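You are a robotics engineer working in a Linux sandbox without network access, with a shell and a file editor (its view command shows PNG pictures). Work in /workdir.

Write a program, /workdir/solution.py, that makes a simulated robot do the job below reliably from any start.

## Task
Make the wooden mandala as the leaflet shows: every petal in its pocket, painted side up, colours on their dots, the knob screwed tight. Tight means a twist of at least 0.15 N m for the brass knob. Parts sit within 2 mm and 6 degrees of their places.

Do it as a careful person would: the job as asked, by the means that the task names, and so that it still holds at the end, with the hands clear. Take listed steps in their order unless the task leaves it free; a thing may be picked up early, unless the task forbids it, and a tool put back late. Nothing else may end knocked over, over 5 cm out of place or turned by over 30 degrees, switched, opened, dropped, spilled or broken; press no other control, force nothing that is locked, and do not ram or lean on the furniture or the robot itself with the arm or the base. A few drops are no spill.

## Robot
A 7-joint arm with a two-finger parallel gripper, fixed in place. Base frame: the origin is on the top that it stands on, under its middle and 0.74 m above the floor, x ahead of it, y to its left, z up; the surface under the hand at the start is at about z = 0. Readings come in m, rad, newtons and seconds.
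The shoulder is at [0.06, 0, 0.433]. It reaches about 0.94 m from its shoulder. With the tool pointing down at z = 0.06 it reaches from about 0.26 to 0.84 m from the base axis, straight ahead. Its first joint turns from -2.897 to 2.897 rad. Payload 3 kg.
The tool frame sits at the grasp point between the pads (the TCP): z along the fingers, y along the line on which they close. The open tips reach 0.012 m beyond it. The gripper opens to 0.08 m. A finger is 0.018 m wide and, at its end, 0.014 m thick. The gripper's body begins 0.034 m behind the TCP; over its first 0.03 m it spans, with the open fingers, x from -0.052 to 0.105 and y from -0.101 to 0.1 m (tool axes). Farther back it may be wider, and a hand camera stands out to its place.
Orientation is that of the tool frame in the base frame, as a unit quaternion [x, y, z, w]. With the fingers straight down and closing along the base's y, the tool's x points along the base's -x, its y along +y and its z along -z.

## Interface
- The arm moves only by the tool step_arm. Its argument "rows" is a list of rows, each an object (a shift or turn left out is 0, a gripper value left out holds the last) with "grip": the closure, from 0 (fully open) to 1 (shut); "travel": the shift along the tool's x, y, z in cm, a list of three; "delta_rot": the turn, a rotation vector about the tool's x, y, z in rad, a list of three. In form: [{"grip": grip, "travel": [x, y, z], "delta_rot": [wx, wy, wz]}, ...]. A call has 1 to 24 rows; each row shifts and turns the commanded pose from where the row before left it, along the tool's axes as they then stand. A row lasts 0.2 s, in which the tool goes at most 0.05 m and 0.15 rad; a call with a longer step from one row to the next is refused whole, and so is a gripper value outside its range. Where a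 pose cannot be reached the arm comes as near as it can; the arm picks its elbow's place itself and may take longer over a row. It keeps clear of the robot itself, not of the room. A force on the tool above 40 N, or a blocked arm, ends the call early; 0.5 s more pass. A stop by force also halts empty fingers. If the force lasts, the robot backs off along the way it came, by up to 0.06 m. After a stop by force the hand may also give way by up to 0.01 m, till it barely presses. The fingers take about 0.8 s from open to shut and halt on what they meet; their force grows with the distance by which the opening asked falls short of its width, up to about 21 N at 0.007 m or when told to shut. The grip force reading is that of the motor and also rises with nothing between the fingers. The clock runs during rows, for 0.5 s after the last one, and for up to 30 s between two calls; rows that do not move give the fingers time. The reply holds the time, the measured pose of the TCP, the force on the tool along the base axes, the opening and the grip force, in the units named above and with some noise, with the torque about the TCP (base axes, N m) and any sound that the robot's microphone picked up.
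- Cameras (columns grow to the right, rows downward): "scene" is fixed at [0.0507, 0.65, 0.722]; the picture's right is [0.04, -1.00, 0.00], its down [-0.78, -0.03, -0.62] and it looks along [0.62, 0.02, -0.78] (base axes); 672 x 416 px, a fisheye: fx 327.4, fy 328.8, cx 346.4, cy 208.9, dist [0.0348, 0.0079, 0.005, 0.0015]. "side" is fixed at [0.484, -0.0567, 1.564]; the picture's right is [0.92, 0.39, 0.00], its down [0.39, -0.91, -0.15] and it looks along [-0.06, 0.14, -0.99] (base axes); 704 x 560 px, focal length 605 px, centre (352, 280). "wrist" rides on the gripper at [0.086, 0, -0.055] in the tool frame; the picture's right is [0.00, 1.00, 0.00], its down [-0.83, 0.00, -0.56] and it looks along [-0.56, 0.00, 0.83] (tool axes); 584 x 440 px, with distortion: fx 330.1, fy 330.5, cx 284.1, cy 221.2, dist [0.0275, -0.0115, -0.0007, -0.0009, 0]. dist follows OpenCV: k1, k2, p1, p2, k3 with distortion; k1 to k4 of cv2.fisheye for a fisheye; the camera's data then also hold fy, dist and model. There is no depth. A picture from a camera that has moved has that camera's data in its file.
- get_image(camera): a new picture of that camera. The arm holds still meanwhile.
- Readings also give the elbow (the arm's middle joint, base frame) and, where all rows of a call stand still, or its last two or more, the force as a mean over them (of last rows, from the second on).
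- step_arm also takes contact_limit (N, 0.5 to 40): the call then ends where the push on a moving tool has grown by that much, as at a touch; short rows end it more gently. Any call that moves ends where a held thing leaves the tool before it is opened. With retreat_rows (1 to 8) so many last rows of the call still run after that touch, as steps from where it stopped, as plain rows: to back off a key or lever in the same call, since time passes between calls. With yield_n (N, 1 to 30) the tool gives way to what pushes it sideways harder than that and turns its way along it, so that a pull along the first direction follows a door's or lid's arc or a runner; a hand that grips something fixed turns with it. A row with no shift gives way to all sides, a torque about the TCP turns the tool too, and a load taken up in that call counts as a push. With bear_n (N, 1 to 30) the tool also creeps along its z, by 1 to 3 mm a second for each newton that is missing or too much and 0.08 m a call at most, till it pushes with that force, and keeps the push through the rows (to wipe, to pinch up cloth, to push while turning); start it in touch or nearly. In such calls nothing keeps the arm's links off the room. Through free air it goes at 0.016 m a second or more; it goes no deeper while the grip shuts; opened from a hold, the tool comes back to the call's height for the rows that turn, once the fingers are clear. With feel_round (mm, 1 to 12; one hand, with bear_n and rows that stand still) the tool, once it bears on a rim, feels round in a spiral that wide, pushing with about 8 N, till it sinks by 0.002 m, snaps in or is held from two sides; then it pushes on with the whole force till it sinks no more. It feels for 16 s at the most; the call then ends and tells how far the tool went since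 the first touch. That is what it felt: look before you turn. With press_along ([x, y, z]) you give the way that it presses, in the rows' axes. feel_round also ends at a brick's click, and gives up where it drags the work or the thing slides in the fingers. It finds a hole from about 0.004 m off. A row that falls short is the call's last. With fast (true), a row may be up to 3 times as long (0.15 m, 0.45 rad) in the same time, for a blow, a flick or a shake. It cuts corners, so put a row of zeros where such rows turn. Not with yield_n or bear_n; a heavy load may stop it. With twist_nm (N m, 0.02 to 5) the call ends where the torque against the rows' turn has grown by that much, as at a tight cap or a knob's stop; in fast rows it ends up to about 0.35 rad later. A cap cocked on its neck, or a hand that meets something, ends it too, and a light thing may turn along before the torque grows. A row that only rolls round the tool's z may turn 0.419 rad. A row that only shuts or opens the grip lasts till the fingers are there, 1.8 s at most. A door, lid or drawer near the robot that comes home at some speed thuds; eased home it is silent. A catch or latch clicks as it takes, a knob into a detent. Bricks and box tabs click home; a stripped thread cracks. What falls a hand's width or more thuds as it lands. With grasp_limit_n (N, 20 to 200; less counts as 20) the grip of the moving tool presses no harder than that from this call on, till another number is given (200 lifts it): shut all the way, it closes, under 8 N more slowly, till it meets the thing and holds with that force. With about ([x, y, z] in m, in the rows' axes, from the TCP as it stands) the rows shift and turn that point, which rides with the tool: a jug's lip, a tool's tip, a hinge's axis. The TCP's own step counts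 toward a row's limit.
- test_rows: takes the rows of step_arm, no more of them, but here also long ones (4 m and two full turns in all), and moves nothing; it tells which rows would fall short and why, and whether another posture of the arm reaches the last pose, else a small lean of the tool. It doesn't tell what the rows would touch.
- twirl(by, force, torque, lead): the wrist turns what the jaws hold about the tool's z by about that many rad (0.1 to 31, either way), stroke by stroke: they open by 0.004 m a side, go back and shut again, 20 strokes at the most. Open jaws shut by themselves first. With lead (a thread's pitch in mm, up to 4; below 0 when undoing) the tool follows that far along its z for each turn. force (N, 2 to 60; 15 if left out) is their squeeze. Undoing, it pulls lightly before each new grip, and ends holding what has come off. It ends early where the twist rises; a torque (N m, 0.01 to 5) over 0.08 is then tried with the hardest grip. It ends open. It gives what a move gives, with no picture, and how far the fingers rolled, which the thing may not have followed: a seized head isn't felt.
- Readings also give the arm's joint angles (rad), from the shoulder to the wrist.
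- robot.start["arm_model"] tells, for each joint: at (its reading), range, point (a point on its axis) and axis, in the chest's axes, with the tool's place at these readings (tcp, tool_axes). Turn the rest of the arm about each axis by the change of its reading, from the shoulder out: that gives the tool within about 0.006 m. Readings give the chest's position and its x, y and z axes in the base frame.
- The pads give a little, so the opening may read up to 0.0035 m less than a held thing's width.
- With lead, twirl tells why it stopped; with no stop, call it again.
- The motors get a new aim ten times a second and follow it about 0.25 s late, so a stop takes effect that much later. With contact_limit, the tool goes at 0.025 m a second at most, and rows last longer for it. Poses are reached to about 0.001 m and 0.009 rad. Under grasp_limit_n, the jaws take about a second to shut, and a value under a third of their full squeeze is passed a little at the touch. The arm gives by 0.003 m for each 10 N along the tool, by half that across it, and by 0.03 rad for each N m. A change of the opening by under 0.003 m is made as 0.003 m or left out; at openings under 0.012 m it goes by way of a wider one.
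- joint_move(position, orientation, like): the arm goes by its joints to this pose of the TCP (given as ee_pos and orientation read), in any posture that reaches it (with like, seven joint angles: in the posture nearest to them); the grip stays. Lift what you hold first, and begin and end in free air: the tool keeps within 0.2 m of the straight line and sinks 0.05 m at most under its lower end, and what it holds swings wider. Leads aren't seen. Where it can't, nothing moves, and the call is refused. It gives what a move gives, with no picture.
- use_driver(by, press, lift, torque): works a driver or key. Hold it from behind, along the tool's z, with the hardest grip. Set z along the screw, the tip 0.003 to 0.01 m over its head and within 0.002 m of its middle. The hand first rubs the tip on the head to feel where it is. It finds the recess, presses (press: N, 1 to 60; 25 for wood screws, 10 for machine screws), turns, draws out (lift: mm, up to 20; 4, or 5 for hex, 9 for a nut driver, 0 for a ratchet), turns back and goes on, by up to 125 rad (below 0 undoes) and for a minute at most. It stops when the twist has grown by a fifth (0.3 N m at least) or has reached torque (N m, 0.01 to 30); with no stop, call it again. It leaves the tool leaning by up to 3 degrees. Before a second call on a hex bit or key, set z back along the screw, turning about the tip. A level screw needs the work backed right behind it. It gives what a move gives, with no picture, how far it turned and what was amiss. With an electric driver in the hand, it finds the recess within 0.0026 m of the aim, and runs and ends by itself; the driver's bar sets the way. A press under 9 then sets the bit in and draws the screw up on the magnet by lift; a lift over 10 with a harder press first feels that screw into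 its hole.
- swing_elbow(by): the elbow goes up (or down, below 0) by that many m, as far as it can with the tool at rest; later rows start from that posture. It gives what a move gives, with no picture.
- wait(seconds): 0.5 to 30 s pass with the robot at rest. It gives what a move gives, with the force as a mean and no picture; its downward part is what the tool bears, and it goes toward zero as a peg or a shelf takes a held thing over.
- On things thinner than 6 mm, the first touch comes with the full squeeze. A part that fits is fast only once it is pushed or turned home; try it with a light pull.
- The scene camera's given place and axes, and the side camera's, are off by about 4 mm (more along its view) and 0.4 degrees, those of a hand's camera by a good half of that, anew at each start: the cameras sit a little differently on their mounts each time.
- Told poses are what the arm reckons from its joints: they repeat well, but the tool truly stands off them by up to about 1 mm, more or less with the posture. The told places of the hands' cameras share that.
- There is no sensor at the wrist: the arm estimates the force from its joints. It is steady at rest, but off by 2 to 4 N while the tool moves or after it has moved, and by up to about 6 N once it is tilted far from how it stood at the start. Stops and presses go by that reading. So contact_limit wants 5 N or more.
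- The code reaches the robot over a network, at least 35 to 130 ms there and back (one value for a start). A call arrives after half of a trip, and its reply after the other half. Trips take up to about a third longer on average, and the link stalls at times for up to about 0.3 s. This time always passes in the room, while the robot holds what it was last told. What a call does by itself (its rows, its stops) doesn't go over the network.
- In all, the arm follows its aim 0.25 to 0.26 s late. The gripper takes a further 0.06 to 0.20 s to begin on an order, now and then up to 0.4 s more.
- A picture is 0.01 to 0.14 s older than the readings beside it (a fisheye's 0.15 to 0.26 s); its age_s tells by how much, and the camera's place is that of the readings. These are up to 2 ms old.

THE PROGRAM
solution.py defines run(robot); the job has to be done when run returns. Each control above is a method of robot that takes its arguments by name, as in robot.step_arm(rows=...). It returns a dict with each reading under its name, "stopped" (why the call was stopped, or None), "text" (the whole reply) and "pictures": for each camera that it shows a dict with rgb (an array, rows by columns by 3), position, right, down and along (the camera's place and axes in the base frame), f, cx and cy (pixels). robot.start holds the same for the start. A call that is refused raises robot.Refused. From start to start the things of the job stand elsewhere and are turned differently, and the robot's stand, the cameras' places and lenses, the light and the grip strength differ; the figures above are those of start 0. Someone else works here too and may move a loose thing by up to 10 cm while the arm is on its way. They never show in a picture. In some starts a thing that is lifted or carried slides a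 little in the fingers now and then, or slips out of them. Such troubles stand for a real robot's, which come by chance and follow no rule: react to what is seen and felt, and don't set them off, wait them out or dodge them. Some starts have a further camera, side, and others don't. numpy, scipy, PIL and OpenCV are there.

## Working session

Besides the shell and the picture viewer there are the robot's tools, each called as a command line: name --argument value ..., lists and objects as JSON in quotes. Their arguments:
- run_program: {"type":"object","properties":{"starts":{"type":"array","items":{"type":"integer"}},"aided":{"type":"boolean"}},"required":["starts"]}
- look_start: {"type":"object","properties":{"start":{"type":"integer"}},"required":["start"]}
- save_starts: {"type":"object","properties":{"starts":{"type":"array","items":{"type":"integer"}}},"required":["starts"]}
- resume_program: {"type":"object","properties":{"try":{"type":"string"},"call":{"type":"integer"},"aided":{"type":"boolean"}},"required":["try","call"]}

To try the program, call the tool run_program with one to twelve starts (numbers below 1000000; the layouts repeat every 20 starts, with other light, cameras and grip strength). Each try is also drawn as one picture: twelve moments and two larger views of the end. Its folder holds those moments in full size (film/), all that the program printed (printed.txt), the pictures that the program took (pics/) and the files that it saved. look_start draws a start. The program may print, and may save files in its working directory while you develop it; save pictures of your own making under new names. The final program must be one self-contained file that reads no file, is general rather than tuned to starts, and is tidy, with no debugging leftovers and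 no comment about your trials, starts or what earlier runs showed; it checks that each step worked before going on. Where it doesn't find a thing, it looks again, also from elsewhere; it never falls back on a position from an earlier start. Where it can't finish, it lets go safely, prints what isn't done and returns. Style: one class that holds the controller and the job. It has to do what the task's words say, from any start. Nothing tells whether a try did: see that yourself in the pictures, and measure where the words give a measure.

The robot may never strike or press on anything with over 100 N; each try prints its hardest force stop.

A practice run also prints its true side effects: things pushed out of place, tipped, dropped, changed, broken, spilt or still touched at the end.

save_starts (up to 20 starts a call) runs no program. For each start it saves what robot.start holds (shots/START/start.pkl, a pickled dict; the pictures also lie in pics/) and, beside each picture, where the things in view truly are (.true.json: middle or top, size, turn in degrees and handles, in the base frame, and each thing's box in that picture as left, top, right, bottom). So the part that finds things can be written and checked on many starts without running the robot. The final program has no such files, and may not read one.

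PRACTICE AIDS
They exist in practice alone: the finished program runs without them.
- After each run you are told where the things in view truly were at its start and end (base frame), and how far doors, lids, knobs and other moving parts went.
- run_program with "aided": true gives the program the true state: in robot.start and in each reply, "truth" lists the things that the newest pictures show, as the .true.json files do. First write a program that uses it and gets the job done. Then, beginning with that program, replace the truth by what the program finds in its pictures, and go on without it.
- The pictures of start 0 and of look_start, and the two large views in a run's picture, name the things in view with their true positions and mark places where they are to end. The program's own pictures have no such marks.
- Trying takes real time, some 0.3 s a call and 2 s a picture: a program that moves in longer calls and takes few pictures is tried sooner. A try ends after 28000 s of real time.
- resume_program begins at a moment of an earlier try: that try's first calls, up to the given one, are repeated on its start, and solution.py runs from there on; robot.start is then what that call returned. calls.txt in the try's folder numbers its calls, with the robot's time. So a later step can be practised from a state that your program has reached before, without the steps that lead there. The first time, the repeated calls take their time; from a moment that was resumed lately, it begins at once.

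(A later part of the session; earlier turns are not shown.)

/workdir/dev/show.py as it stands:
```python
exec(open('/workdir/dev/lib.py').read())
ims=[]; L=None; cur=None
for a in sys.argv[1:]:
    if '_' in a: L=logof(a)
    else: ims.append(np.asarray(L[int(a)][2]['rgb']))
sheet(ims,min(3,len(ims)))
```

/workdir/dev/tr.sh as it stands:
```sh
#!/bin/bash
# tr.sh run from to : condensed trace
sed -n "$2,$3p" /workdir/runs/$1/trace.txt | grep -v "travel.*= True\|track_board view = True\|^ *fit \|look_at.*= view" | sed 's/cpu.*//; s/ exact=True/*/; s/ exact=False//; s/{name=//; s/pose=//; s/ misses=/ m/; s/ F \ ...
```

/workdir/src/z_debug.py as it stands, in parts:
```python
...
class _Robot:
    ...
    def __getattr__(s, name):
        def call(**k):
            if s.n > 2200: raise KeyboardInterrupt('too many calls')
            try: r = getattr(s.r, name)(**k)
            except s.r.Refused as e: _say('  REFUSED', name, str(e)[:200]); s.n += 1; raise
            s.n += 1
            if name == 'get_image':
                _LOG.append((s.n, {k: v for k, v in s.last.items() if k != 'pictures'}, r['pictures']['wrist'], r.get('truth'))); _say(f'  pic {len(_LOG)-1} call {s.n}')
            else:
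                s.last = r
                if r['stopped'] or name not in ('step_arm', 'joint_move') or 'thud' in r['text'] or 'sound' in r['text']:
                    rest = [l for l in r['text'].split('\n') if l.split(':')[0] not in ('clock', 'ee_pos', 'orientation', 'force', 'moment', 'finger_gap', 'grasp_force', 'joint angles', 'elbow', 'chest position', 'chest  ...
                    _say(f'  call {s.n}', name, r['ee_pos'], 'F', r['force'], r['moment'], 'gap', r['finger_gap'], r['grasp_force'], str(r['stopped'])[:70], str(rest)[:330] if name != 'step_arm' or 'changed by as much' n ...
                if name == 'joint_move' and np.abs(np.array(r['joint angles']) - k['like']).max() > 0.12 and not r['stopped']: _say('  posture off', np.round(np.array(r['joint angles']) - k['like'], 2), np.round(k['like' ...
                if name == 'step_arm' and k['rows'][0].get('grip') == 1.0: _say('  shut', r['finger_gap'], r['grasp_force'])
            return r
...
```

run_program --starts '[220,221,223,224,229,230]' --aided true

```text
start 220: the program ran to its end; ended at 1271 s after 738 calls; force stops 0; side effects: none; picture: runs/037_start220/film.png
truly, at the start (base frame, m): red petal middle [0.562, 0.503, 0.008], turned -129.0 degrees; orange petal middle [0.289, -0.259, 0.008], turned -91.0 degrees; yellow petal middle [0.732, 0.198, 0.008], turned -78.0 degrees; green petal middle [0.372, -0.176, 0.008], turned -99.0 degrees; blue petal middle [0.797, 0.306, 0.008], turned 10.0 degrees; purple petal middle [0.24, -0.04, 0.008], turned -29.0 degrees; pink petal middle [0.511, 0.371, 0.008], turned 155.0 degrees; dotted petal middle [0.434, 0.302, 0.01], turned 17.0 degrees; dotted petal middle [0.338, -0.095, 0.01], turned -91.0 degrees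; dotted petal middle [0.647, 0.15, 0.01], turned 53.0 degrees; dotted petal middle [0.227, -0.184, 0.01], turned -15.0 degrees; dotted petal middle [0.621, 0.401, 0.01], turned -19.0 degrees; dotted petal middle [0.492, -0.335, 0.01], turned 22.0 degrees; dotted petal middle [0.829, 0.122, 0.01], turned -34.0 degrees; scalloped disc middle [0.177, -0.344, 0.006], turned -151.0 degrees; brass knob middle [0.391, -0.379, 0.009], turned -41.0 degrees
truly, at the end (base frame, m): red petal middle [0.545, -0.023, 0.025], turned -45.0 degrees; orange petal middle [0.462, -0.051, 0.025], turned -96.0 degrees; yellow petal middle [0.39, -0.005, 0.025], turned -148.0 degrees; green petal middle [0.38, 0.082, 0.025], turned 161.0 degrees; blue petal middle [0.442, 0.143, 0.025], turned 109.0 degrees; purple petal middle [0.528, 0.134, 0.025], turned 58.0 degrees; pink petal middle [0.574, 0.06, 0.025], turned 6.0 degrees; dotted petal middle [0.491, 0.003, 0.027], turned -70.0 degrees; dotted petal middle [0.426, 0.043, 0.027], turned -173.0 degrees; dotted petal middle [0.441, 0.084, 0.027], turned 135.0 degrees; dotted petal middle [0.481, 0.097, 0.027], turned 84.0 degrees; dotted petal middle [0.516, 0.074, 0.027], turned 32.0 degrees; dotted petal middle [0.448, 0.007, 0.027], turned -123.0 degrees; dotted petal middle [0.521, 0.032, 0.027], turned -20.0 degrees; scalloped disc middle [0.475, 0.049, 0.042], turned 17.0 degrees; brass knob middle [0.474, 0.049, 0.057], turned -114.0 degrees
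The mandala is done.

start 221: the program ran to its end; ended at 822 s after 548 calls; force stops 0; side effects: none; picture: runs/037_start221/film.png
truly, at the start (base frame, m): red petal middle [0.356, 0.252, 0.008], turned -171.0 degrees; orange petal middle [0.271, -0.237, 0.008], turned -178.0 degrees; yellow petal middle [0.269, 0.303, 0.008], turned 108.0 degrees; green petal middle [0.371, -0.223, 0.008], turned 21.0 degrees; blue petal middle [0.472, 0.279, 0.008], turned -171.0 degrees; purple petal middle [0.276, -0.315, 0.008], turned -31.0 degrees; pink petal middle [0.382, 0.159, 0.008], turned -158.0 degrees; dotted petal middle [0.213, 0.194, 0.01], turned 80.0 degrees; dotted petal middle [0.408, -0.44, 0.01], turned 167.0 degrees; dotted petal middle [0.118, 0.34, 0.01], turned 128.0 degrees; dotted petal middle [0.126, -0.283, 0.01], turned -6.0 degrees; dotted petal middle [0.431, 0.352, 0.01], turned 141.0 degrees; dotted petal middle [0.44, -0.361, 0.01], turned -98.0 degrees; dotted petal middle [0.274, 0.196, 0.01], turned -169.0 degrees; scalloped disc middle [0.531, -0.364, 0.006], turned 60.0 degrees; brass knob middle [0.179, -0.226, 0.009], turned 123.0 degrees
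truly, at the end (base frame, m): red petal middle [0.402, -0.03, 0.025], turned 0.0 degrees; orange petal middle [0.365, -0.108, 0.025], turned -51.0 degrees; yellow petal middle [0.28, -0.128, 0.025], turned -103.0 degrees; green petal middle [0.211, -0.073, 0.025], turned -154.0 degrees; blue petal middle [0.212, 0.014, 0.025], turned 154.0 degrees; purple petal middle [0.279, 0.068, 0.025], turned 103.0 degrees; pink petal middle [0.365, 0.048, 0.025], turned 52.0 degrees; dotted petal middle [0.313, 0.017, 0.027], turned 77.0 degrees; dotted petal middle [0.346, -0.052, 0.027], turned -25.0 degrees; dotted petal middle [0.253, -0.029, 0.027], turned 179.0 degrees; dotted petal middle [0.347, -0.008, 0.027], turned 26.0 degrees; dotted petal middle [0.271, -0.068, 0.027], turned -129.0 degrees; dotted petal middle [0.313, -0.078, 0.027], turned -77.0 degrees; dotted petal middle [0.271, 0.008, 0.027], turned 128.0 degrees; scalloped disc middle [0.431, -0.167, 0.006], turned -52.0 degrees; brass knob middle [0.179, -0.226, 0.009], turned 123.0 degrees
Not done; still to be fitted: disc, knob

start 223: the program ran to its end; ended at 982 s after 592 calls; force stops 0; side effects: none; picture: runs/037_start223/film.png
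truly, at the start (base frame, m): red petal middle [0.38, 0.312, 0.008], turned -109.0 degrees; orange petal middle [0.147, -0.276, 0.008], turned -42.0 degrees; yellow petal middle [0.629, 0.041, 0.008], turned -113.0 degrees; green petal middle [0.205, -0.441, 0.008], turned -177.0 degrees; blue petal middle [0.647, 0.347, 0.008], turned -121.0 degrees; purple petal middle [0.246, -0.165, 0.008], turned -64.0 degrees; pink petal middle [0.559, 0.133, 0.008], turned 150.0 degrees; dotted petal middle [0.734, 0.043, 0.01], turned 46.0 degrees; dotted petal middle [0.356, -0.428, 0.01], turned -98.0 degrees; dotted petal middle [0.409, 0.408, 0.01], turned 59.0 degrees; dotted petal middle [0.06, -0.211, 0.01], turned -59.0 degrees; dotted petal middle [0.271, 0.223, 0.01], turned 5.0 degrees; dotted petal middle [0.341, -0.225, 0.01], turned 44.0 degrees; dotted petal middle [0.637, 0.189, 0.01], turned -145.0 degrees; scalloped disc middle [0.269, -0.322, 0.006], turned -102.0 degrees; brass knob middle [0.191, -0.213, 0.009], turned -3.0 degrees
truly, at the end (base frame, m): red petal middle [0.474, -0.094, 0.025], turned -45.0 degrees; orange petal middle [0.392, -0.122, 0.025], turned -96.0 degrees; yellow petal middle [0.319, -0.076, 0.025], turned -148.0 degrees; green petal middle [0.309, 0.01, 0.025], turned 160.0 degrees; blue petal middle [0.371, 0.072, 0.025], turned 109.0 degrees; purple petal middle [0.457, 0.062, 0.025], turned 58.0 degrees; pink petal middle [0.503, -0.012, 0.025], turned 6.0 degrees; dotted petal middle [0.37, 0.012, 0.027], turned 135.0 degrees; dotted petal middle [0.449, -0.039, 0.027], turned -19.0 degrees; dotted petal middle [0.445, 0.003, 0.027], turned 32.0 degrees; dotted petal middle [0.409, 0.026, 0.027], turned 83.0 degrees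; dotted petal middle [0.377, -0.064, 0.027], turned -122.0 degrees; dotted petal middle [0.355, -0.029, 0.027], turned -174.0 degrees; dotted petal middle [0.42, -0.069, 0.027], turned -71.0 degrees; scalloped disc middle [0.403, -0.023, 0.042], turned -32.0 degrees; brass knob middle [0.404, -0.023, 0.057], turned 117.0 degrees
The mandala is done.

start 224: the program ran to its end; ended at 1155 s after 692 calls; force stops 0; side effects: none; picture: runs/037_start224/film.png
truly, at the start (base frame, m): red petal middle [0.668, -0.303, 0.008], turned 123.0 degrees; orange petal middle [-0.033, -0.312, 0.008], turned -85.0 degrees; yellow petal middle [0.551, -0.242, 0.008], turned -132.0 degrees; green petal middle [0.071, -0.41, 0.008], turned -92.0 degrees; blue petal middle [0.734, -0.435, 0.008], turned -105.0 degrees; purple petal middle [-0.138, -0.368, 0.008], turned -54.0 degrees; pink petal middle [0.603, -0.51, 0.008], turned 96.0 degrees; dotted petal middle [0.636, -0.228, 0.01], turned 162.0 degrees; dotted petal middle [0.123, -0.223, 0.01], turned -91.0 degrees; dotted petal middle [0.787, -0.28, 0.01], turned -122.0 degrees; dotted petal middle [-0.046, -0.228, 0.01], turned -116.0 degrees; dotted petal middle [0.565, -0.425, 0.01], turned -128.0 degrees; dotted petal middle [0.005, -0.452, 0.01], turned -12.0 degrees; dotted petal middle [0.563, -0.137, 0.01], turned 122.0 degrees; scalloped disc middle [-0.041, -0.541, 0.006], turned -167.0 degrees; brass knob middle [0.07, -0.294, 0.009], turned -51.0 degrees
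truly, at the end (base frame, m): red petal middle [0.319, -0.402, 0.025], turned -90.0 degrees; orange petal middle [0.242, -0.364, 0.025], turned -142.0 degrees; yellow petal middle [0.223, -0.278, 0.025], turned 167.0 degrees; green petal middle [0.277, -0.212, 0.025], turned 115.0 degrees; blue petal middle [0.364, -0.212, 0.025], turned 64.0 degrees; purple petal middle [0.418, -0.28, 0.025], turned 13.0 degrees; pink petal middle [0.398, -0.365, 0.025], turned -39.0 degrees; dotted petal middle [0.282, -0.271, 0.027], turned 141.0 degrees; dotted petal middle [0.358, -0.271, 0.027], turned 38.0 degrees; dotted petal middle [0.341, -0.346, 0.027], turned -64.0 degrees; dotted petal middle [0.298, -0.346, 0.027], turned -116.0 degrees; dotted petal middle [0.273, -0.312, 0.027], turned -168.0 degrees; dotted petal middle [0.368, -0.313, 0.027], turned -12.0 degrees; dotted petal middle [0.321, -0.252, 0.027], turned 91.0 degrees; scalloped disc middle [0.32, -0.302, 0.042], turned -77.0 degrees; brass knob middle [0.32, -0.302, 0.057], turned 56.0 degrees
The mandala is done.

start 229: the program ran to its end; ended at 4321 s after 2201 calls; force stops 0; side effects: none; picture: runs/037_start229/film.png
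truly, at the start (base frame, m): red petal middle [0.294, 0.53, 0.008], turned 99.0 degrees; orange petal middle [0.306, -0.198, 0.008], turned -21.0 degrees; yellow petal middle [0.521, 0.494, 0.008], turned -52.0 degrees; green petal middle [0.425, -0.013, 0.008], turned -4.0 degrees; blue petal middle [0.219, 0.401, 0.008], turned -125.0 degrees; purple petal middle [0.219, -0.091, 0.008], turned -24.0 degrees; pink petal middle [0.09, 0.43, 0.008], turned -75.0 degrees; dotted petal middle [0.351, 0.624, 0.01], turned 149.0 degrees; dotted petal middle [0.442, -0.213, 0.01], turned -61.0 degrees; dotted petal middle [0.42, 0.353, 0.01], turned 158.0 degrees; dotted petal middle [0.345, -0.022, 0.01], turned -75.0 degrees; dotted petal middle [0.112, 0.527, 0.01], turned -41.0 degrees; dotted petal middle [0.26, -0.008, 0.01], turned 7.0 degrees; dotted petal middle [0.393, 0.483, 0.01], turned 76.0 degrees; scalloped disc middle [0.343, -0.285, 0.006], turned -154.0 degrees; brass knob middle [0.539, -0.123, 0.009], turned 107.0 degrees
truly, at the end (base frame, m): red petal middle [0.402, 0.17, 0.025], turned 0.0 degrees; orange petal middle [0.365, 0.091, 0.025], turned -51.0 degrees; yellow petal middle [0.279, 0.072, 0.025], turned -103.0 degrees; green petal middle [0.212, 0.126, 0.025], turned -154.0 degrees; blue petal middle [0.212, 0.214, 0.025], turned 154.0 degrees; purple petal middle [0.279, 0.268, 0.025], turned 103.0 degrees; pink petal middle [0.365, 0.249, 0.025], turned 52.0 degrees; dotted petal middle [0.287, 0.409, 0.01], turned 78.0 degrees; dotted petal middle [0.167, 0.368, 0.01], turned 77.0 degrees; dotted petal middle [0.367, 0.449, 0.01], turned 77.0 degrees; dotted petal middle [0.271, 0.131, 0.027], turned -128.0 degrees; dotted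 petal middle [0.348, 0.212, 0.039], turned -4.0 degrees; dotted petal middle [0.313, 0.122, 0.027], turned -77.0 degrees; dotted petal middle [0.346, 0.191, 0.027], turned 25.0 degrees; scalloped disc middle [0.343, -0.285, 0.006], turned -154.0 degrees; brass knob middle [0.539, -0.123, 0.009], turned 107.0 degrees
CAP

start 230: the program ran to its end; ended at 1441 s after 743 calls; force stops 0; side effects: none; picture: runs/037_start230/film.png
truly, at the start (base frame, m): red petal middle [0.545, -0.162, 0.008], turned 112.0 degrees; orange petal middle [-0.158, -0.432, 0.008], turned -91.0 degrees; yellow petal middle [0.776, -0.343, 0.008], turned 4.0 degrees; green petal middle [0.017, -0.39, 0.008], turned -172.0 degrees; blue petal middle [0.534, -0.404, 0.008], turned -161.0 degrees; purple petal middle [0.09, -0.204, 0.008], turned -93.0 degrees; pink petal middle [0.318, -0.092, 0.008], turned 8.0 degrees; dotted petal middle [0.549, -0.033, 0.01], turned -40.0 degrees; dotted petal middle [0.058, -0.557, 0.01], turned 82.0 degrees; dotted petal middle [0.602, -0.266, 0.01], turned 77.0 degrees; dotted petal middle [0.008, -0.187, 0.01], turned -87.0 degrees; dotted petal middle [0.515, -0.34, 0.01], turned -14.0 degrees; dotted petal middle [0.124, -0.328, 0.01], turned 138.0 degrees; dotted petal middle [0.727, -0.093, 0.01], turned 66.0 degrees; scalloped disc middle [-0.016, -0.484, 0.006], turned 95.0 degrees; brass knob middle [0.084, -0.406, 0.009], turned 12.0 degrees
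truly, at the end (base frame, m): red petal middle [0.319, -0.403, 0.025], turned -90.0 degrees; orange petal middle [0.241, -0.364, 0.025], turned -142.0 degrees; yellow petal middle [0.223, -0.28, 0.025], turned 167.0 degrees; green petal middle [0.277, -0.212, 0.025], turned 115.0 degrees; blue petal middle [0.364, -0.213, 0.025], turned 64.0 degrees; purple petal middle [0.418, -0.281, 0.025], turned 13.0 degrees; pink petal middle [0.398, -0.366, 0.025], turned -38.0 degrees; dotted petal middle [0.299, -0.347, 0.027], turned -116.0 degrees; dotted petal middle [0.341, -0.347, 0.027], turned -64.0 degrees; dotted petal middle [0.32, -0.254, 0.027], turned 90.0 degrees; dotted petal middle [0.282, -0.272, 0.027], turned 141.0 degrees; dotted petal middle [0.358, -0.273, 0.027], turned 37.0 degrees; dotted petal middle [0.272, -0.313, 0.027], turned -168.0 degrees; dotted petal middle [0.367, -0.314, 0.027], turned -13.0 degrees; scalloped disc middle [0.32, -0.302, 0.042], turned 154.0 degrees; brass knob middle [0.352, -0.252, 0.037], turned 162.0 degrees
I cannot get the knob down and tight.
Not done; still to be fitted: knob
```

```bash
cd /workdir; grep -n DROP runs/037_*/trace.txt | sed 's/runs.037_//; s/trace.txt//'; n=$(grep -n DROP runs/037_start221/trace.txt | tail -1 | cut -d: -f1); dev/tr.sh 037_start221 $n $((n+130)) | head -50
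```

```text
start220/:264:      DROP purple r 0.102 [([-101.0, -11.0, 31.0], 0)]
start220/:426:      DROP dotted r 0.031 [([-22.0, -30.0, 32.0], 14)]
start220/:489:      DROP dotted r 0.05 [([-42.0, 39.0, 32.0], 55)]
start220/:851:      DROP disc r 0.031 [([8.0, -33.0, 42.0], 0)]
start220/:908:      DROP knob r 0.024 [([25.0, -92.0, 32.0], 180)]
start221/:332:      DROP dotted r 0.117 [([-21.0, 115.0, 43.0], 0)]
start221/:365:      DROP dotted r 0.115 [([20.0, 126.0, 33.0], 0)]
start221/:678:      DROP disc r 0.135 []
start223/:187:      DROP red r 0.085 [([88.0, -15.0, 31.0], 0)]
start223/:389:      DROP dotted r 0.029 [([25.0, -12.0, 36.0], 36)]
start223/:630:      DROP dotted r 0.072 [([59.0, 62.0, 43.0], 0)]
start223/:817:      DROP disc r 0.036 [([1.0, -42.0, 42.0], 0)]
start223/:873:      DROP knob r 0.121 [([-54.0, -117.0, 32.0], 0)]
start224/:339:      DROP dotted r 0.063 [([21.0, -57.0, 33.0], 0)]
start224/:457:      DROP dotted r 0.063 [([-63.0, -28.0, 40.0], 55)]
start224/:985:      DROP disc r 0.131 [([-126.0, -37.0, 29.0], 0)]
start224/:1043:      DROP knob r 0.099 [([-91.0, -37.0, 38.0], 37)]
start229/:170:      DROP orange r 0.097 [([64.0, -78.0, 26.0], 0)]
start229/:475:      DROP dotted r 0.051 [([41.0, 44.0, 38.0], 50)]
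start229/:3397:      DROP dotted r 0.088 [([27.0, 86.0, 33.0], 0), ([46.0, 43.0, 39.0], 52)]
start230/:374:      DROP dotted r 0.047 [([2.0, 49.0, 31.0], 63)]
start230/:464:          DROP dotted r 0.095 [([-82.0, 84.0, 33.0], 0)]
start230/:764:      DROP disc r 0.052 [([-36.0, -39.0, 42.0], 0)]
start230/:820:      DROP knob r 0.134 [([-109.0, -67.0, 37.0], 32)]
DROP disc r 0.135 []
- travel [-0.382  0.397 -0.033  2.735 -2.182 -0.016 -1.596] = False  
< insert = False  
> locate disc @579.8
p75 - note_stray view view disc = None  
- note_parts view True disc = None knob*(179,-224) 
> survey disc @583.8
p76 - note_stray view view disc = None  
- note_parts view True disc = None knob*(179,-224) disc(364,45) 
< survey = None  
p77 - note_stray view view disc = None  
- note_parts view True disc = None knob*(179,-224) 
> survey disc @590.2
p78 - note_stray view view disc = None  
- note_parts view True disc = None knob*(179,-224) disc(364,45) 
< survey = None  
p79 - note_stray view view disc = None  
- note_parts view True disc = None knob*(179,-224) 
< locate = None  
< fit = False  
> fit disc @596.7
> locate disc @596.7
> survey disc @596.7
posture off [ 0.13 -0.   -0.13  0.   -0.01 -0.    0.01] [-0.38 -0.09  0.08  2.7   0.15  1.12  0.12]
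p80 - note_stray view view disc = None  
- note_parts view True disc = None knob*(179,-224) disc(364,45) 
< survey = None  
p81 - note_stray view view disc = None  
- note_parts view True disc = None knob*(179,-224) 
> survey disc @603.0
p82 - note_stray view view disc = None  
- note_parts view True disc = None knob*(179,-224) disc(282,-121) 
< survey = None  
p83 - note_stray view view disc = None  
```

```bash
cd /workdir; for d in runs/034_* runs/036_* runs/037_*; do echo $d $(stat -c %y $d/solution.py | cut -c12-19) $(stat -c %y $d/trace.txt | cut -c12-19) $(stat -c %y $d/film.png | cut -c12-19) pics $(grep -c "pic [0-9]* call" $d/trace.txt) cpu $(grep "^< fit" $d/trace.txt | sed 's/.*cpu //' | paste -sd+ | bc); done; cd dev;  python show.py 037_start221 75 76 77
```

```text
runs/034_start125 23:44:15 00:06:17 00:00:00 pics 79 cpu
runs/034_start126 23:44:43 00:06:22 00:00:00 pics 77 cpu
runs/034_start127 23:44:38 00:08:40 00:00:00 pics 91 cpu
runs/034_start128 23:44:14 00:05:07 00:00:00 pics 76 cpu
runs/034_start131 23:44:15 00:07:16 00:00:00 pics 88 cpu
runs/034_start132 23:44:38 00:10:15 00:00:00 pics 99 cpu
runs/034_start133 23:43:57 00:06:29 00:00:00 pics 78 cpu
runs/034_start134 23:44:19 00:06:19 00:00:00 pics 92 cpu
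runs/034_start136 23:44:35 00:06:16 00:00:00 pics 77 cpu
runs/034_start137 23:43:58 00:06:56 00:00:00 pics 80 cpu
runs/034_start138 23:43:58 00:05:05 00:00:00 pics 82 cpu
runs/034_start139 23:43:57 00:06:49 00:00:00 pics 86 cpu
runs/036_start200 00:29:30 00:58:09 00:00:00 pics 281 cpu
runs/036_start201 00:29:29 00:54:47 00:00:00 pics 266 cpu
runs/036_start203 00:29:28 01:08:57 00:00:00 pics 444 cpu
runs/036_start204 00:29:49 00:46:40 00:00:00 pics 86 cpu
runs/036_start209 00:29:49 01:34:03 00:00:00 pics 384 cpu
runs/036_start210 00:29:28 00:50:09 00:00:00 pics 105 cpu
runs/037_start220 01:52:44 02:21:10 00:00:00 pics 126 cpu
runs/037_start221 01:52:44 02:10:25 00:00:00 pics 139 cpu
runs/037_start223 01:52:47 02:14:15 00:00:00 pics 98 cpu
runs/037_start224 01:53:03 02:18:40 00:00:00 pics 125 cpu
runs/037_start229 01:52:46 03:43:42 00:00:00 pics 585 cpu
runs/037_start230 01:53:04 02:25:04 00:00:00 pics 140 cpubash: bc: command not found
bash: bc: command not found
bash: bc: command not found
bash: bc: command not found
bash: bc: command not found
bash: bc: command not found
bash: bc: command not found
bash: bc: command not found
bash: bc: command not found
bash: bc: command not found
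bash: bc: command not found
bash: bc: command not found
bash: bc: command not found
bash: bc: command not found
bash: bc: command not found
bash: bc: command not found
bash: bc: command not found
bash: bc: command not found
bash: bc: command not found
bash: bc: command not found
bash: bc: command not found
bash: bc: command not found
bash: bc: command not found
bash: bc: command not found
```

View /workdir/v/a.png

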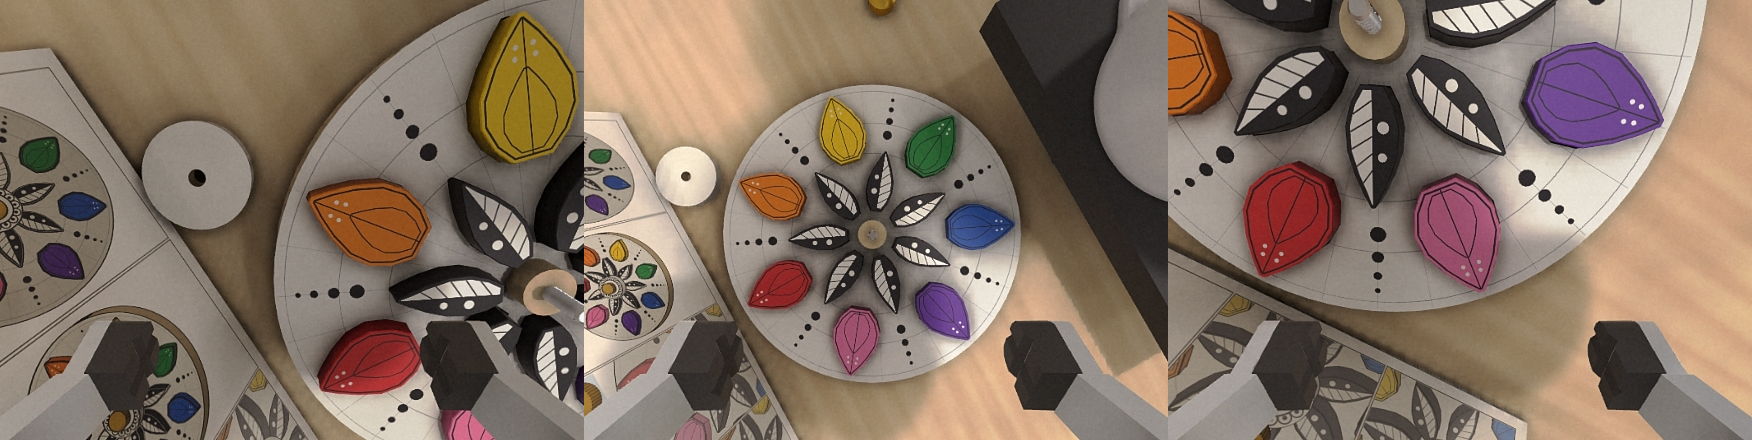

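```bash
cd /workdir; sed -i 's/s.n > 2200/s.n > 1100/' src/z_debug.py; dev/tr.sh 037_start229 475 620 | head -48; echo; dev/tr.sh 037_start230 820 1100 | cut -c1-150 | head -90
```

```text
DROP dotted r 0.051 [([41.0, 44.0, 38.0], 50)]
- travel [ 0.476  0.425 -0.005  2.852 -0.017 -0.136 -2.208] = False  
< insert = False  
> locate dotted @409.8
p55 - note_stray view view dotted = None  
- note_parts view True dotted = None dotted(417,358) dotted*(350,623) disc*(343,-285) knob*(539,-123) dotted*(442,-213) dotted*(345,191) 
< locate = dotted <345.3 190.6 17.3 y26.2 l0.0>* m0}  
- next_step dotted <345.3 190.6 17.3 y26.2 l0.0>* m0} = None  
> relay dotted <345.3 190.6 17.3 y26.2 l0.0>* m0} @414.7
< relay = None  
> locate dotted @414.7
p56 - note_stray view view dotted = None  
- note_parts view True dotted = None dotted(417,358) dotted*(350,623) disc*(343,-285) knob*(539,-123) dotted*(442,-213) dotted*(345,191) 
< locate = dotted <345.2 191.0 16.8 y26.4 l0.0>* m1}  
- next_step dotted <345.2 191.0 16.8 y26.4 l0.0>* m1} = None  
> relay dotted <345.2 191.0 16.8 y26.4 l0.0>* m1} @420.5
< relay = None  
> locate dotted @420.5
p57 - note_stray view view dotted = None  
- note_parts view True dotted = None dotted(417,358) dotted*(350,623) disc*(343,-285) knob*(539,-123) dotted*(442,-213) dotted*(344,191) 
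< locate = dotted <344.3 190.6 18.3 y26.1 l0.0>* m2}  
- next_step dotted <344.3 190.6 18.3 y26.1 l0.0>* m2} = None  
> relay dotted <344.3 190.6 18.3 y26.1 l0.0>* m2} @426.0
< relay = None  
> locate dotted @426.0
< locate = dotted <441.7 -213.2 -0.3 y-60.7 l0.0>* m0}  
- next_step dotted <441.7 -213.2 -0.3 y-60.7 l0.0>* m0} = {cost=2.12 grip=<1.5 0.0 19.6 y180.0 l180.0> width=0.023 opening=0.036 pose=<312.0 217.4 16.8 y77.3 l0.0>
> pick_up dotted <441.7 -213.2 -0.3 y-60.7 l0.0>* m0} {cost=2.12 grip=<1.5 0.0 19.6 y180.0 l180.0> width=0.023 opening=0.036 pose=<312.0 217.4 16.8 y77.3 l0.0>
p58 - confirm dotted <441.2 -213.9 -0.3 y-60.7 l0.0>* m0} view = True  
shut 0.0224 24.2
< pick_up = True <2.0 0.0 19.4 y179.7 l179.7> 
> insert {cost=2.12 grip=<1.5 0.0 19.6 y180.0 l180.0> width=0.023 opening=0.036 <312.0 217.4 16.8 y77.3 l0.0>
p59 - track_held view = True <1.7 0.3 19.6 y179.1 l179.8> world <311.5 217.7 68.7 y77.8 l0.4> 
call 311 step_arm [0.3134, 0.2191, 0.0659] gap 0.0224 24.2 stopped in row 8: TOUCH
call 312 step_arm [0.3139, 0.2187, 0.0647] gap 0.0224 23.8 stopped in row 2: TOUCH
- feel_to <313.5 218.8 48.9 y-103.6 l179.8> = False  
- close_in <313.5 218.8 43.9 y-103.6 l179.8> = False [ 0.39 -0.12 20.84 -5.45  1.02  1.28] 
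p60 - track_held view = True <1.5 1.0 19.8 y179.2 l178.8> world <311.7 217.4 68.4 y77.2 l0.9> 
call 316 step_arm [0.3133, 0.2195, 0.0642] gap 0.0224 24.2 stopped in row 8: TOUCH
call 317 step_arm [0.3135, 0.2197, 0.0643] gap 0.0224 24.5 stopped in row 2: TOUCH
- feel_to <313.7 219.2 48.9 y-103.5 l178.8> = False  
- close_in <313.7 219.2 43.9 y-103.5 l178.8> = False [-0.2   0.54 20.42 10.5  -1.2   1.64] 
< insert = False  
> lay_aside @457.0
> put_down <206.6 369.5 -0.3 y77.3 l0.0> @457.0
< put_down = True  
< lay_aside = None  
> locate dotted @467.3

DROP knob r 0.134 [([-109.0, -67.0, 37.0], 32)]
- travel [-0.853  0.38  -0.005  2.67   0.018  0.091  0.133] = False  
< insert = False  
> locate knob @702.5
p95 - note_stray view view knob = None  
- note_parts view True knob = None knob(210,-377) 
> study knob <209.9 -377.2 0.1 y0.0 l0.0> m1} @705.5
p96 body 1 1.00 [ 209.2 -374.4   34.4] <215.3 -368.5 34.1 y-45.9 l88.1>
p97 body 2 0.96 [ 212.  -372.    37.2] <210.6 -372.3 28.8 y2.9 l9.8>
< study = None knob <210.6 -372.3 28.8 y2.9 l9.8>* m1} 
< locate = knob <210.6 -372.3 28.8 y2.9 l9.8>* m0}  
- next_step knob <210.6 -372.3 28.8 y2.9 l9.8>* m0} = {cost=0.5364 grip=<0.0 0.0 13.8 y180.0 l180.0> width=0.02824 opening=0.04124 pose=<319.4 -302.7 
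> pick_up knob <210.6 -372.3 28.8 y2.9 l9.8>* m0} {cost=0.5364 grip=<0.0 0.0 13.8 y180.0 l180.0> width=0.02824 opening=0.04124 pose=<319.4 -302.7 48.1
p98 - confirm knob <210.9 -370.6 28.7 y2.9 l9.8>* m0} view = True  
shut 0.0267 36.2
< pick_up = True <-0.6 0.0 13.9 y179.7 l179.9> 
> insert {cost=0.5364 grip=<0.0 0.0 13.8 y180.0 l180.0> width=0.02824 opening=0.04124 <319.4 -302.7 48.1 y32.2 l0.0>
p99 - track_held view = True <-1.4 0.3 13.9 y179.7 l179.9> world <320.6 -301.3 99.8 y32.5 l0.0> 
- close_in <318.9 -303.8 72.0 y-148.0 l179.9> = True [ 0.02 -0.13  0.8  -2.92  0.97 -1.31] 
call 518 step_arm [0.3189, -0.3039, 0.0729] gap 0.0265 36.3 stopped in row 4: TOUCH
call 519 step_arm [0.3186, -0.3038, 0.0727] gap 0.0265 36.0 stopped in row 4: TOUCH
- feel_to <318.9 -303.4 62.2 y-148.1 l179.9> 0.001 = False  
p100 - track_held view = True <-1.7 -0.3 13.8 y179.7 l179.9> world <320.3 -302.2 100.2 y32.0 l0.2> 
- close_in <318.1 -303.5 72.0 y-148.0 l179.9> = True [-0.83  0.13 -0.15  3.14 -5.63 -1.49] 
call 528 step_arm [0.318, -0.3043, 0.0721] gap 0.0265 36.1 stopped in row 3: TOUCH
call 529 step_arm [0.3175, -0.3049, 0.0714] gap 0.0265 35.7 stopped in row 5: TOUCH
- feel_to <317.8 -304.4 62.3 y-147.8 l179.8> 0.001 = False  
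< insert = True  
> screw_down knob <0.0 0.0 48.0 y0.0 l0.0> filled=False} @746.6
shut 0.0267 22.2
shut 0.0 28.2
shut 0.0 7.8
shut 0.0 21.9
shut 0.0 0.1
shut 0.0 0.1
shut 0.0 7.8
shut 0.0 22.1
shut 0.0 21.2
shut 0.0 20.8
shut 0.0 20.5
shut 0.0 18.7
shut 0.0 22.9
shut 0.0 21.0
shut 0.0 20.5
p101 call 592 twirl [0.3199, -0.3019, 0.0709] gap 0.0 20.5 the jaws are shut, and hold nothing ['mean force: [0.97, -0.77, 0.17]', 'fingers rolled: 0.
p102 call 596 twirl [0.3194, -0.3019, 0.0633] gap 0.0143 0.1 None ['mean force: [0.27, -0.19, 0.7]', 'fingers rolled: 1.798', 'strokes: 2']
p103 call 600 twirl [0.3199, -0.3013, 0.0648] gap 0.0143 0.0 None ['mean force: [0.11, -1.27, 0.12]', 'fingers rolled: 1.798', 'strokes: 2']
p104 call 604 twirl [0.32, -0.3022, 0.0648] gap 0.0143 0.0 None ['mean force: [0.93, -1.21, 0.3]', 'fingers rolled: 1.798', 'strokes: 2']
p105 call 608 twirl [0.3201, -0.3012, 0.0645] gap 0.0143 0.1 None ['mean force: [-1.42, -1.59, 0.22]', 'fingers rolled: 1.798', 'strokes: 2']
p106 call 612 twirl [0.3202, -0.3021, 0.0652] gap 0.0143 0.0 None ['mean force: [0.47, -0.44, 1.38]', 'fingers rolled: 1.798', 'strokes: 2']
p107 call 616 twirl [0.3197, -0.3028, 0.0649] gap 0.0143 0.1 None ['mean force: [1.08, -1.51, 0.91]', 'fingers rolled: 1.798', 'strokes: 2']
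p108 call 620 twirl [0.3198, -0.3025, 0.0647] gap 0.0143 0.1 None ['mean force: [0.49, -1.81, 0.27]', 'fingers rolled: 1.798', 'strokes: 2']
p109 call 624 twirl [0.3186, -0.3028, 0.0653] gap 0.0143 0.2 None ['mean force: [0.04, -1.85, 0.79]', 'fingers rolled: 1.798', 'strokes: 2']
p110 call 628 twirl [0.3191, -0.3029, 0.0636] gap 0.0143 0.1 None ['mean force: [-0.75, -0.05, 0.07]', 'fingers rolled: 1.798', 'strokes: 2']
> verify knob <0.0 0.0 48.0 y0.0 l0.0> filled=False} @1097.0
p111 - sits knob <0.0 0.0 48.0 y0.0 l0.0> filled=True} view = False  
p112 - sits knob <0.0 0.0 48.0 y0.0 l0.0> filled=True} view = False  
p113 - sits knob <0.0 0.0 48.0 y0.0 l0.0> filled=True} view = False  
< verify = False  
call 641 twirl [0.319, -0.3036, 0.0643] gap 0.0143 0.0 None ['mean force: [0.09, 0.16, -0.09]', 'fingers rolled: -3.002', 'strokes: 2']
p114 call 645 twirl [0.3189, -0.3034, 0.0639] gap 0.0143 0.1 None ['mean force: [-0.25, -1.36, 0.62]', 'fingers rolled: 1.798', 'strokes: 2']
p115 call 649 twirl [0.3195, -0.3019, 0.0644] gap 0.0143 0.0 None ['mean force: [-0.43, -1.42, -0.13]', 'fingers rolled: 1.798', 'strokes: 2']
p116 call 653 twirl [0.3194, -0.3028, 0.0646] gap 0.0143 0.2 None ['mean force: [1.23, -0.97, 1.32]', 'fingers rolled: 1.798', 'strokes: 2']
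p117 call 657 twirl [0.3181, -0.3035, 0.0646] gap 0.0143 0.1 None ['mean force: [0.59, -1.23, -0.23]', 'fingers rolled: 1.798', 'strokes: 2']
p118 call 661 twirl [0.3193, -0.3035, 0.0651] gap 0.0143 0.0 None ['mean force: [1.32, -0.72, 1.14]', 'fingers rolled: 1.798', 'strokes: 2']
p119 call 665 twirl [0.3197, -0.3025, 0.0632] gap 0.0143 0.0 None ['mean force: [-0.45, -0.83, 1.41]', 'fingers rolled: 1.798', 'strokes: 2']
p120 call 669 twirl [0.3195, -0.3036, 0.063] gap 0.0145 0.0 None ['mean force: [0.64, -1.85, -0.16]', 'fingers rolled: 1.798', 'strokes: 2']
p121 call 673 twirl [0.3193, -0.3036, 0.0645] gap 0.0143 0.0 None ['mean force: [-0.78, -2.15, 0.05]', 'fingers rolled: 1.798', 'strokes: 2']
p122 call 677 twirl [0.3192, -0.3041, 0.0649] gap 0.0143 0.1 None ['mean force: [0.56, -0.18, 1.0]', 'fingers rolled: 1.798', 'strokes: 2']
p123 call 681 twirl [0.3197, -0.3036, 0.0649] gap 0.0143 0.1 None ['mean force: [0.79, -2.05, 0.93]', 'fingers rolled: 1.798', 'strokes: 2']
> verify knob <0.0 0.0 48.0 y0.0 l0.0> filled=False} @1267.3
p124 - sits knob <0.0 0.0 48.0 y0.0 l0.0> filled=True} view = False  
p125 - sits knob <0.0 0.0 48.0 y0.0 l0.0> filled=True} view = False  
p126 - sits knob <0.0 0.0 48.0 y0.0 l0.0> filled=True} view = False  
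< verify = False  
call 694 twirl [0.3195, -0.3035, 0.0638] gap 0.0143 0.0 None ['mean force: [-0.27, -0.58, 2.02]', 'fingers rolled: -3.002', 'strokes: 2']
p127 call 698 twirl [0.319, -0.3034, 0.0639] gap 0.0143 0.0 None ['mean force: [-0.04, 0.05, 1.39]', 'fingers rolled: 1.798', 'strokes: 2']
p128 call 702 twirl [0.3194, -0.3039, 0.0635] gap 0.0143 0.0 None ['mean force: [-1.37, -0.97, 0.14]', 'fingers rolled: 1.798', 'strokes: 2']
p129 call 706 twirl [0.3197, -0.3033, 0.0635] gap 0.0143 0.2 None ['mean force: [-0.51, -0.7, 0.29]', 'fingers rolled: 1.798', 'strokes: 2']
p130 call 710 twirl [0.3195, -0.3037, 0.0638] gap 0.0143 0.0 None ['mean force: [0.35, -1.54, -0.86]', 'fingers rolled: 1.798', 'strokes: 2']
p131 call 714 twirl [0.3195, -0.3039, 0.0634] gap 0.0143 0.1 None ['mean force: [0.5, -0.44, 0.12]', 'fingers rolled: 1.798', 'strokes: 2']
p132 call 718 twirl [0.3195, -0.3037, 0.0638] gap 0.0143 0.0 None ['mean force: [-0.01, -3.36, -0.71]', 'fingers rolled: 1.798', 'strokes: 2']
p133 call 722 twirl [0.3198, -0.303, 0.0633] gap 0.0143 0.1 None ['mean force: [-0.06, -0.33, 0.74]', 'fingers rolled: 1.798', 'strokes: 2']
p134 call 726 twirl [0.3196, -0.3034, 0.0634] gap 0.0143 0.1 None ['mean force: [-0.01, -0.17, 0.49]', 'fingers rolled: 1.798', 'strokes: 2']
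p135 call 730 twirl [0.32, -0.3024, 0.0634] gap 0.0143 0.0 None ['mean force: [0.47, -0.23, 0.12]', 'fingers rolled: 1.798', 'strokes: 2']
p136 call 734 twirl [0.3201, -0.3025, 0.0637] gap 0.0143 0.1 None ['mean force: [-0.3, -0.02, 1.18]', 'fingers rolled: 1.798', 'strokes: 2']
> verify knob <0.0 0.0 48.0 y0.0 l0.0> filled=False} @1433.6
p137 - sits knob <0.0 0.0 48.0 y0.0 l0.0> filled=True} view = False  
p138 - sits knob <0.0 0.0 48.0 y0.0 l0.0> filled=True} view = False  
p139 - sits knob <0.0 0.0 48.0 y0.0 l0.0> filled=True} view = False  
```

```bash
cd /workdir/dev; python show.py 037_start229 55 56 57; grep -n "study\|body" ../runs/037_start229/trace.txt | head -20 | cut -c1-150
```

```text
3864:    > study {name=dotted pose=<379.6 210.1 -0.3 y0.0 l0.0> exact=False misses=1} @1754.3
3868:        body 1 0.96 [347.9 213.   35.7] <349.2 204.6 31.4 y-170.2 l63.1>
3872:        body 2 0.64 [347.6 213.6  34.8] <349.1 204.3 34.6 y-170.9 l88.8>
3876:        body 3 0.62 [347.7 213.5  35.9] <349.0 204.3 33.7 y-171.3 l76.5>
3880:        body 4 0.55 [348.3 211.5  38.7] <348.7 205.7 31.2 y-163.2 l37.3>
3882:    < study = None {name=dotted pose=<350.0 204.0 33.0 y0.1 l52.3> exact=True misses=1} cpu 1.8
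4013:    > study {name=dotted pose=<379.6 210.1 -0.3 y0.0 l0.0> exact=False misses=1} @1797.6
4017:        body 1 0.72 [348.5 217.5  42.4] <351.5 225.3 46.9 y-14.5 l118.2>
4021:        body 2 0.62 [349.7 212.6  33.6] <351.5 207.1 26.1 y4.5 l37.7>
4025:        body 3 0.64 [348.  212.3  35.6] <349.7 204.0 31.2 y-175.4 l62.3>
4029:        body 4 0.56 [348.  212.3  35.3] <349.8 204.3 30.5 y-175.7 l59.6>
4031:    < study = None {name=dotted pose=<349.9 203.9 33.2 y0.5 l53.2> exact=True misses=1} cpu 1.5
4375:    > study {name=dotted pose=<377.1 212.6 -0.3 y0.0 l0.0> exact=False misses=1} @1923.7
4379:        body 1 0.73 [355.3 201.3  51.9] <356.1 210.1 48.4 y-3.4 l68.9>
4383:        body 2 0.49 [350.2 213.5  36. ] <349.1 222.9 35.1 y6.7 l84.6>
4387:        body 3 0.51 [350.1 213.3  36.8] <349.2 222.6 35.2 y5.2 l80.1>
4391:        body 4 0.49 [350.2 213.3  37. ] <349.3 222.6 35.4 y5.5 l80.7>
4395:    < study = None {name=dotted pose=<351.1 203.9 38.5 y5.5 l99.3> exact=True misses=1} cpu 1.9
6409:    > study {name=dotted pose=<379.6 210.1 -0.3 y0.0 l0.0> exact=False misses=1} @2699.2
6413:        body 1 0.81 [347.9 216.6  36.3] <350.6 215.5 27.2 y11.8 l17.5>
```

View /workdir/v/a.png

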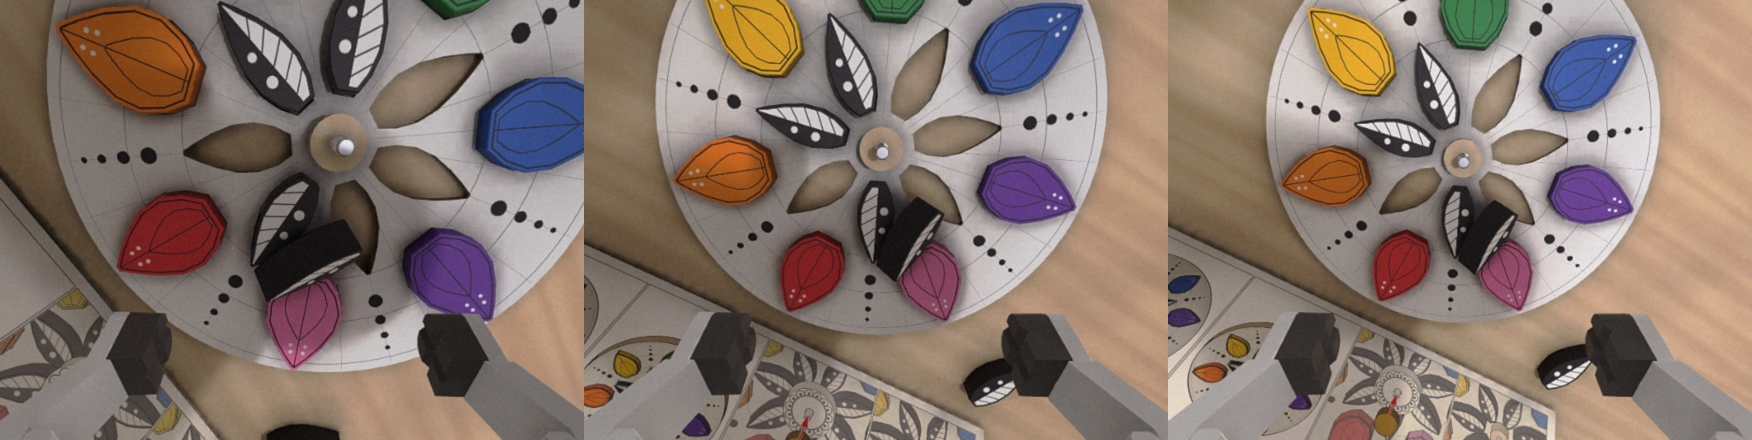

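```bash
cd /workdir; dev/tr.sh 037_start229 3864 4060 | head -50
```

```text
> study dotted <379.6 210.1 -0.3 y0.0 l0.0> m1} @1754.3
p216 body 1 0.96 [347.9 213.   35.7] <349.2 204.6 31.4 y-170.2 l63.1>
p217 body 2 0.64 [347.6 213.6  34.8] <349.1 204.3 34.6 y-170.9 l88.8>
p218 body 3 0.62 [347.7 213.5  35.9] <349.0 204.3 33.7 y-171.3 l76.5>
p219 body 4 0.55 [348.3 211.5  38.7] <348.7 205.7 31.2 y-163.2 l37.3>
< study = None dotted <350.0 204.0 33.0 y0.1 l52.3>* m1} 
< locate = dotted <350.0 204.0 33.0 y0.1 l52.3>* m0}  
> turn_over dotted <350.0 204.0 33.0 y0.1 l52.3>* m0} @1767.8
> relay dotted <350.0 204.0 33.0 y0.1 l52.3>* m0} @1767.8
> pick_up dotted <350.0 204.0 33.0 y0.1 l52.3>* m0} {cost=3.045 grip=<-0.4 0.4 9.2 y-88.5 l127.7> width=0.05512 opening=0.06812 pose=<368.3 -110.0 12.4 y0.1 l52.3>
p220 - note_stray view view dotted = None  
- note_parts view True dotted = None disc*(343,-285) knob*(539,-123) dotted*(207,368) dotted*(286,409) dotted*(206,368) dotted*(365,369) dotted(322,235) 
- confirm dotted <350.0 204.0 33.0 y0.1 l52.3> m0} view = False  
< pick_up = False  
< relay = None  
< turn_over = None  
> locate dotted @1776.2
p221 - note_stray view view dotted = None  
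- note_parts view True dotted = None disc*(343,-285) knob*(539,-123) dotted*(206,368) dotted*(286,409) dotted*(206,368) dotted*(365,369) dotted*(346,191) dotted*(344,192)
< locate = dotted <344.1 191.8 18.7 y25.0 l5.1>* m0}  
- next_step dotted <344.1 191.8 18.7 y25.0 l5.1>* m0} = None  
> relay dotted <344.1 191.8 18.7 y25.0 l5.1>* m0} @1781.7
< relay = None  
> locate dotted @1781.7
< locate = dotted <345.7 190.8 17.0 y25.2 l0.0>* m0}  
- next_step dotted <345.7 190.8 17.0 y25.2 l0.0>* m0} = None  
> relay dotted <345.7 190.8 17.0 y25.2 l0.0>* m0} @1781.7
< relay = None  
< fit = False  
> review @1781.7
p222 - sits red <90.4 43.5 17.0 y25.7 l0.0> filled=True} view = True  
- sits pink <22.3 97.8 17.0 y77.1 l0.0> filled=True} view = True  
- sits purple <-62.5 78.4 17.0 y128.6 l0.0> filled=True} view = True  
- sits blue <-100.3 0.0 17.0 y180.0 l0.0> filled=True} view = True  
- sits green <-62.5 -78.4 17.0 y-128.6 l0.0> filled=True} view = True  
- sits yellow <22.3 -97.8 17.0 y-77.1 l0.0> filled=True} view = True  
- sits orange <90.4 -43.5 17.0 y-25.7 l0.0> filled=True} view = True  
- sits dotted <30.4 38.2 17.0 y51.4 l0.0> filled=True} view = True  
- sits dotted <-10.9 -47.6 17.0 y-102.9 l0.0> filled=True} view = True  
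- sits dotted <30.4 -38.2 17.0 y-51.4 l0.0> filled=True} view = True  
< review = None  
> fit dotted @1792.2
> locate dotted @1792.2
p223 - note_stray view view dotted = None  
- note_parts view True dotted = None disc*(343,-285) knob*(539,-123) dotted*(206,368) dotted*(286,409) dotted*(206,368) dotted*(365,370) dotted*(345,191) dotted(382,210) 
p224 - note_stray view view dotted = None  
- note_parts view True dotted = None disc*(343,-285) knob*(539,-123) dotted*(206,368) dotted*(286,409) dotted*(206,368) dotted(362,353) dotted*(346,191) dotted(380,210) 
> study dotted <379.6 210.1 -0.3 y0.0 l0.0> m1} @1797.6
p225 body 1 0.72 [348.5 217.5  42.4] <351.5 225.3 46.9 y-14.5 l118.2>
p226 body 2 0.62 [349.7 212.6  33.6] <351.5 207.1 26.1 y4.5 l37.7>
```

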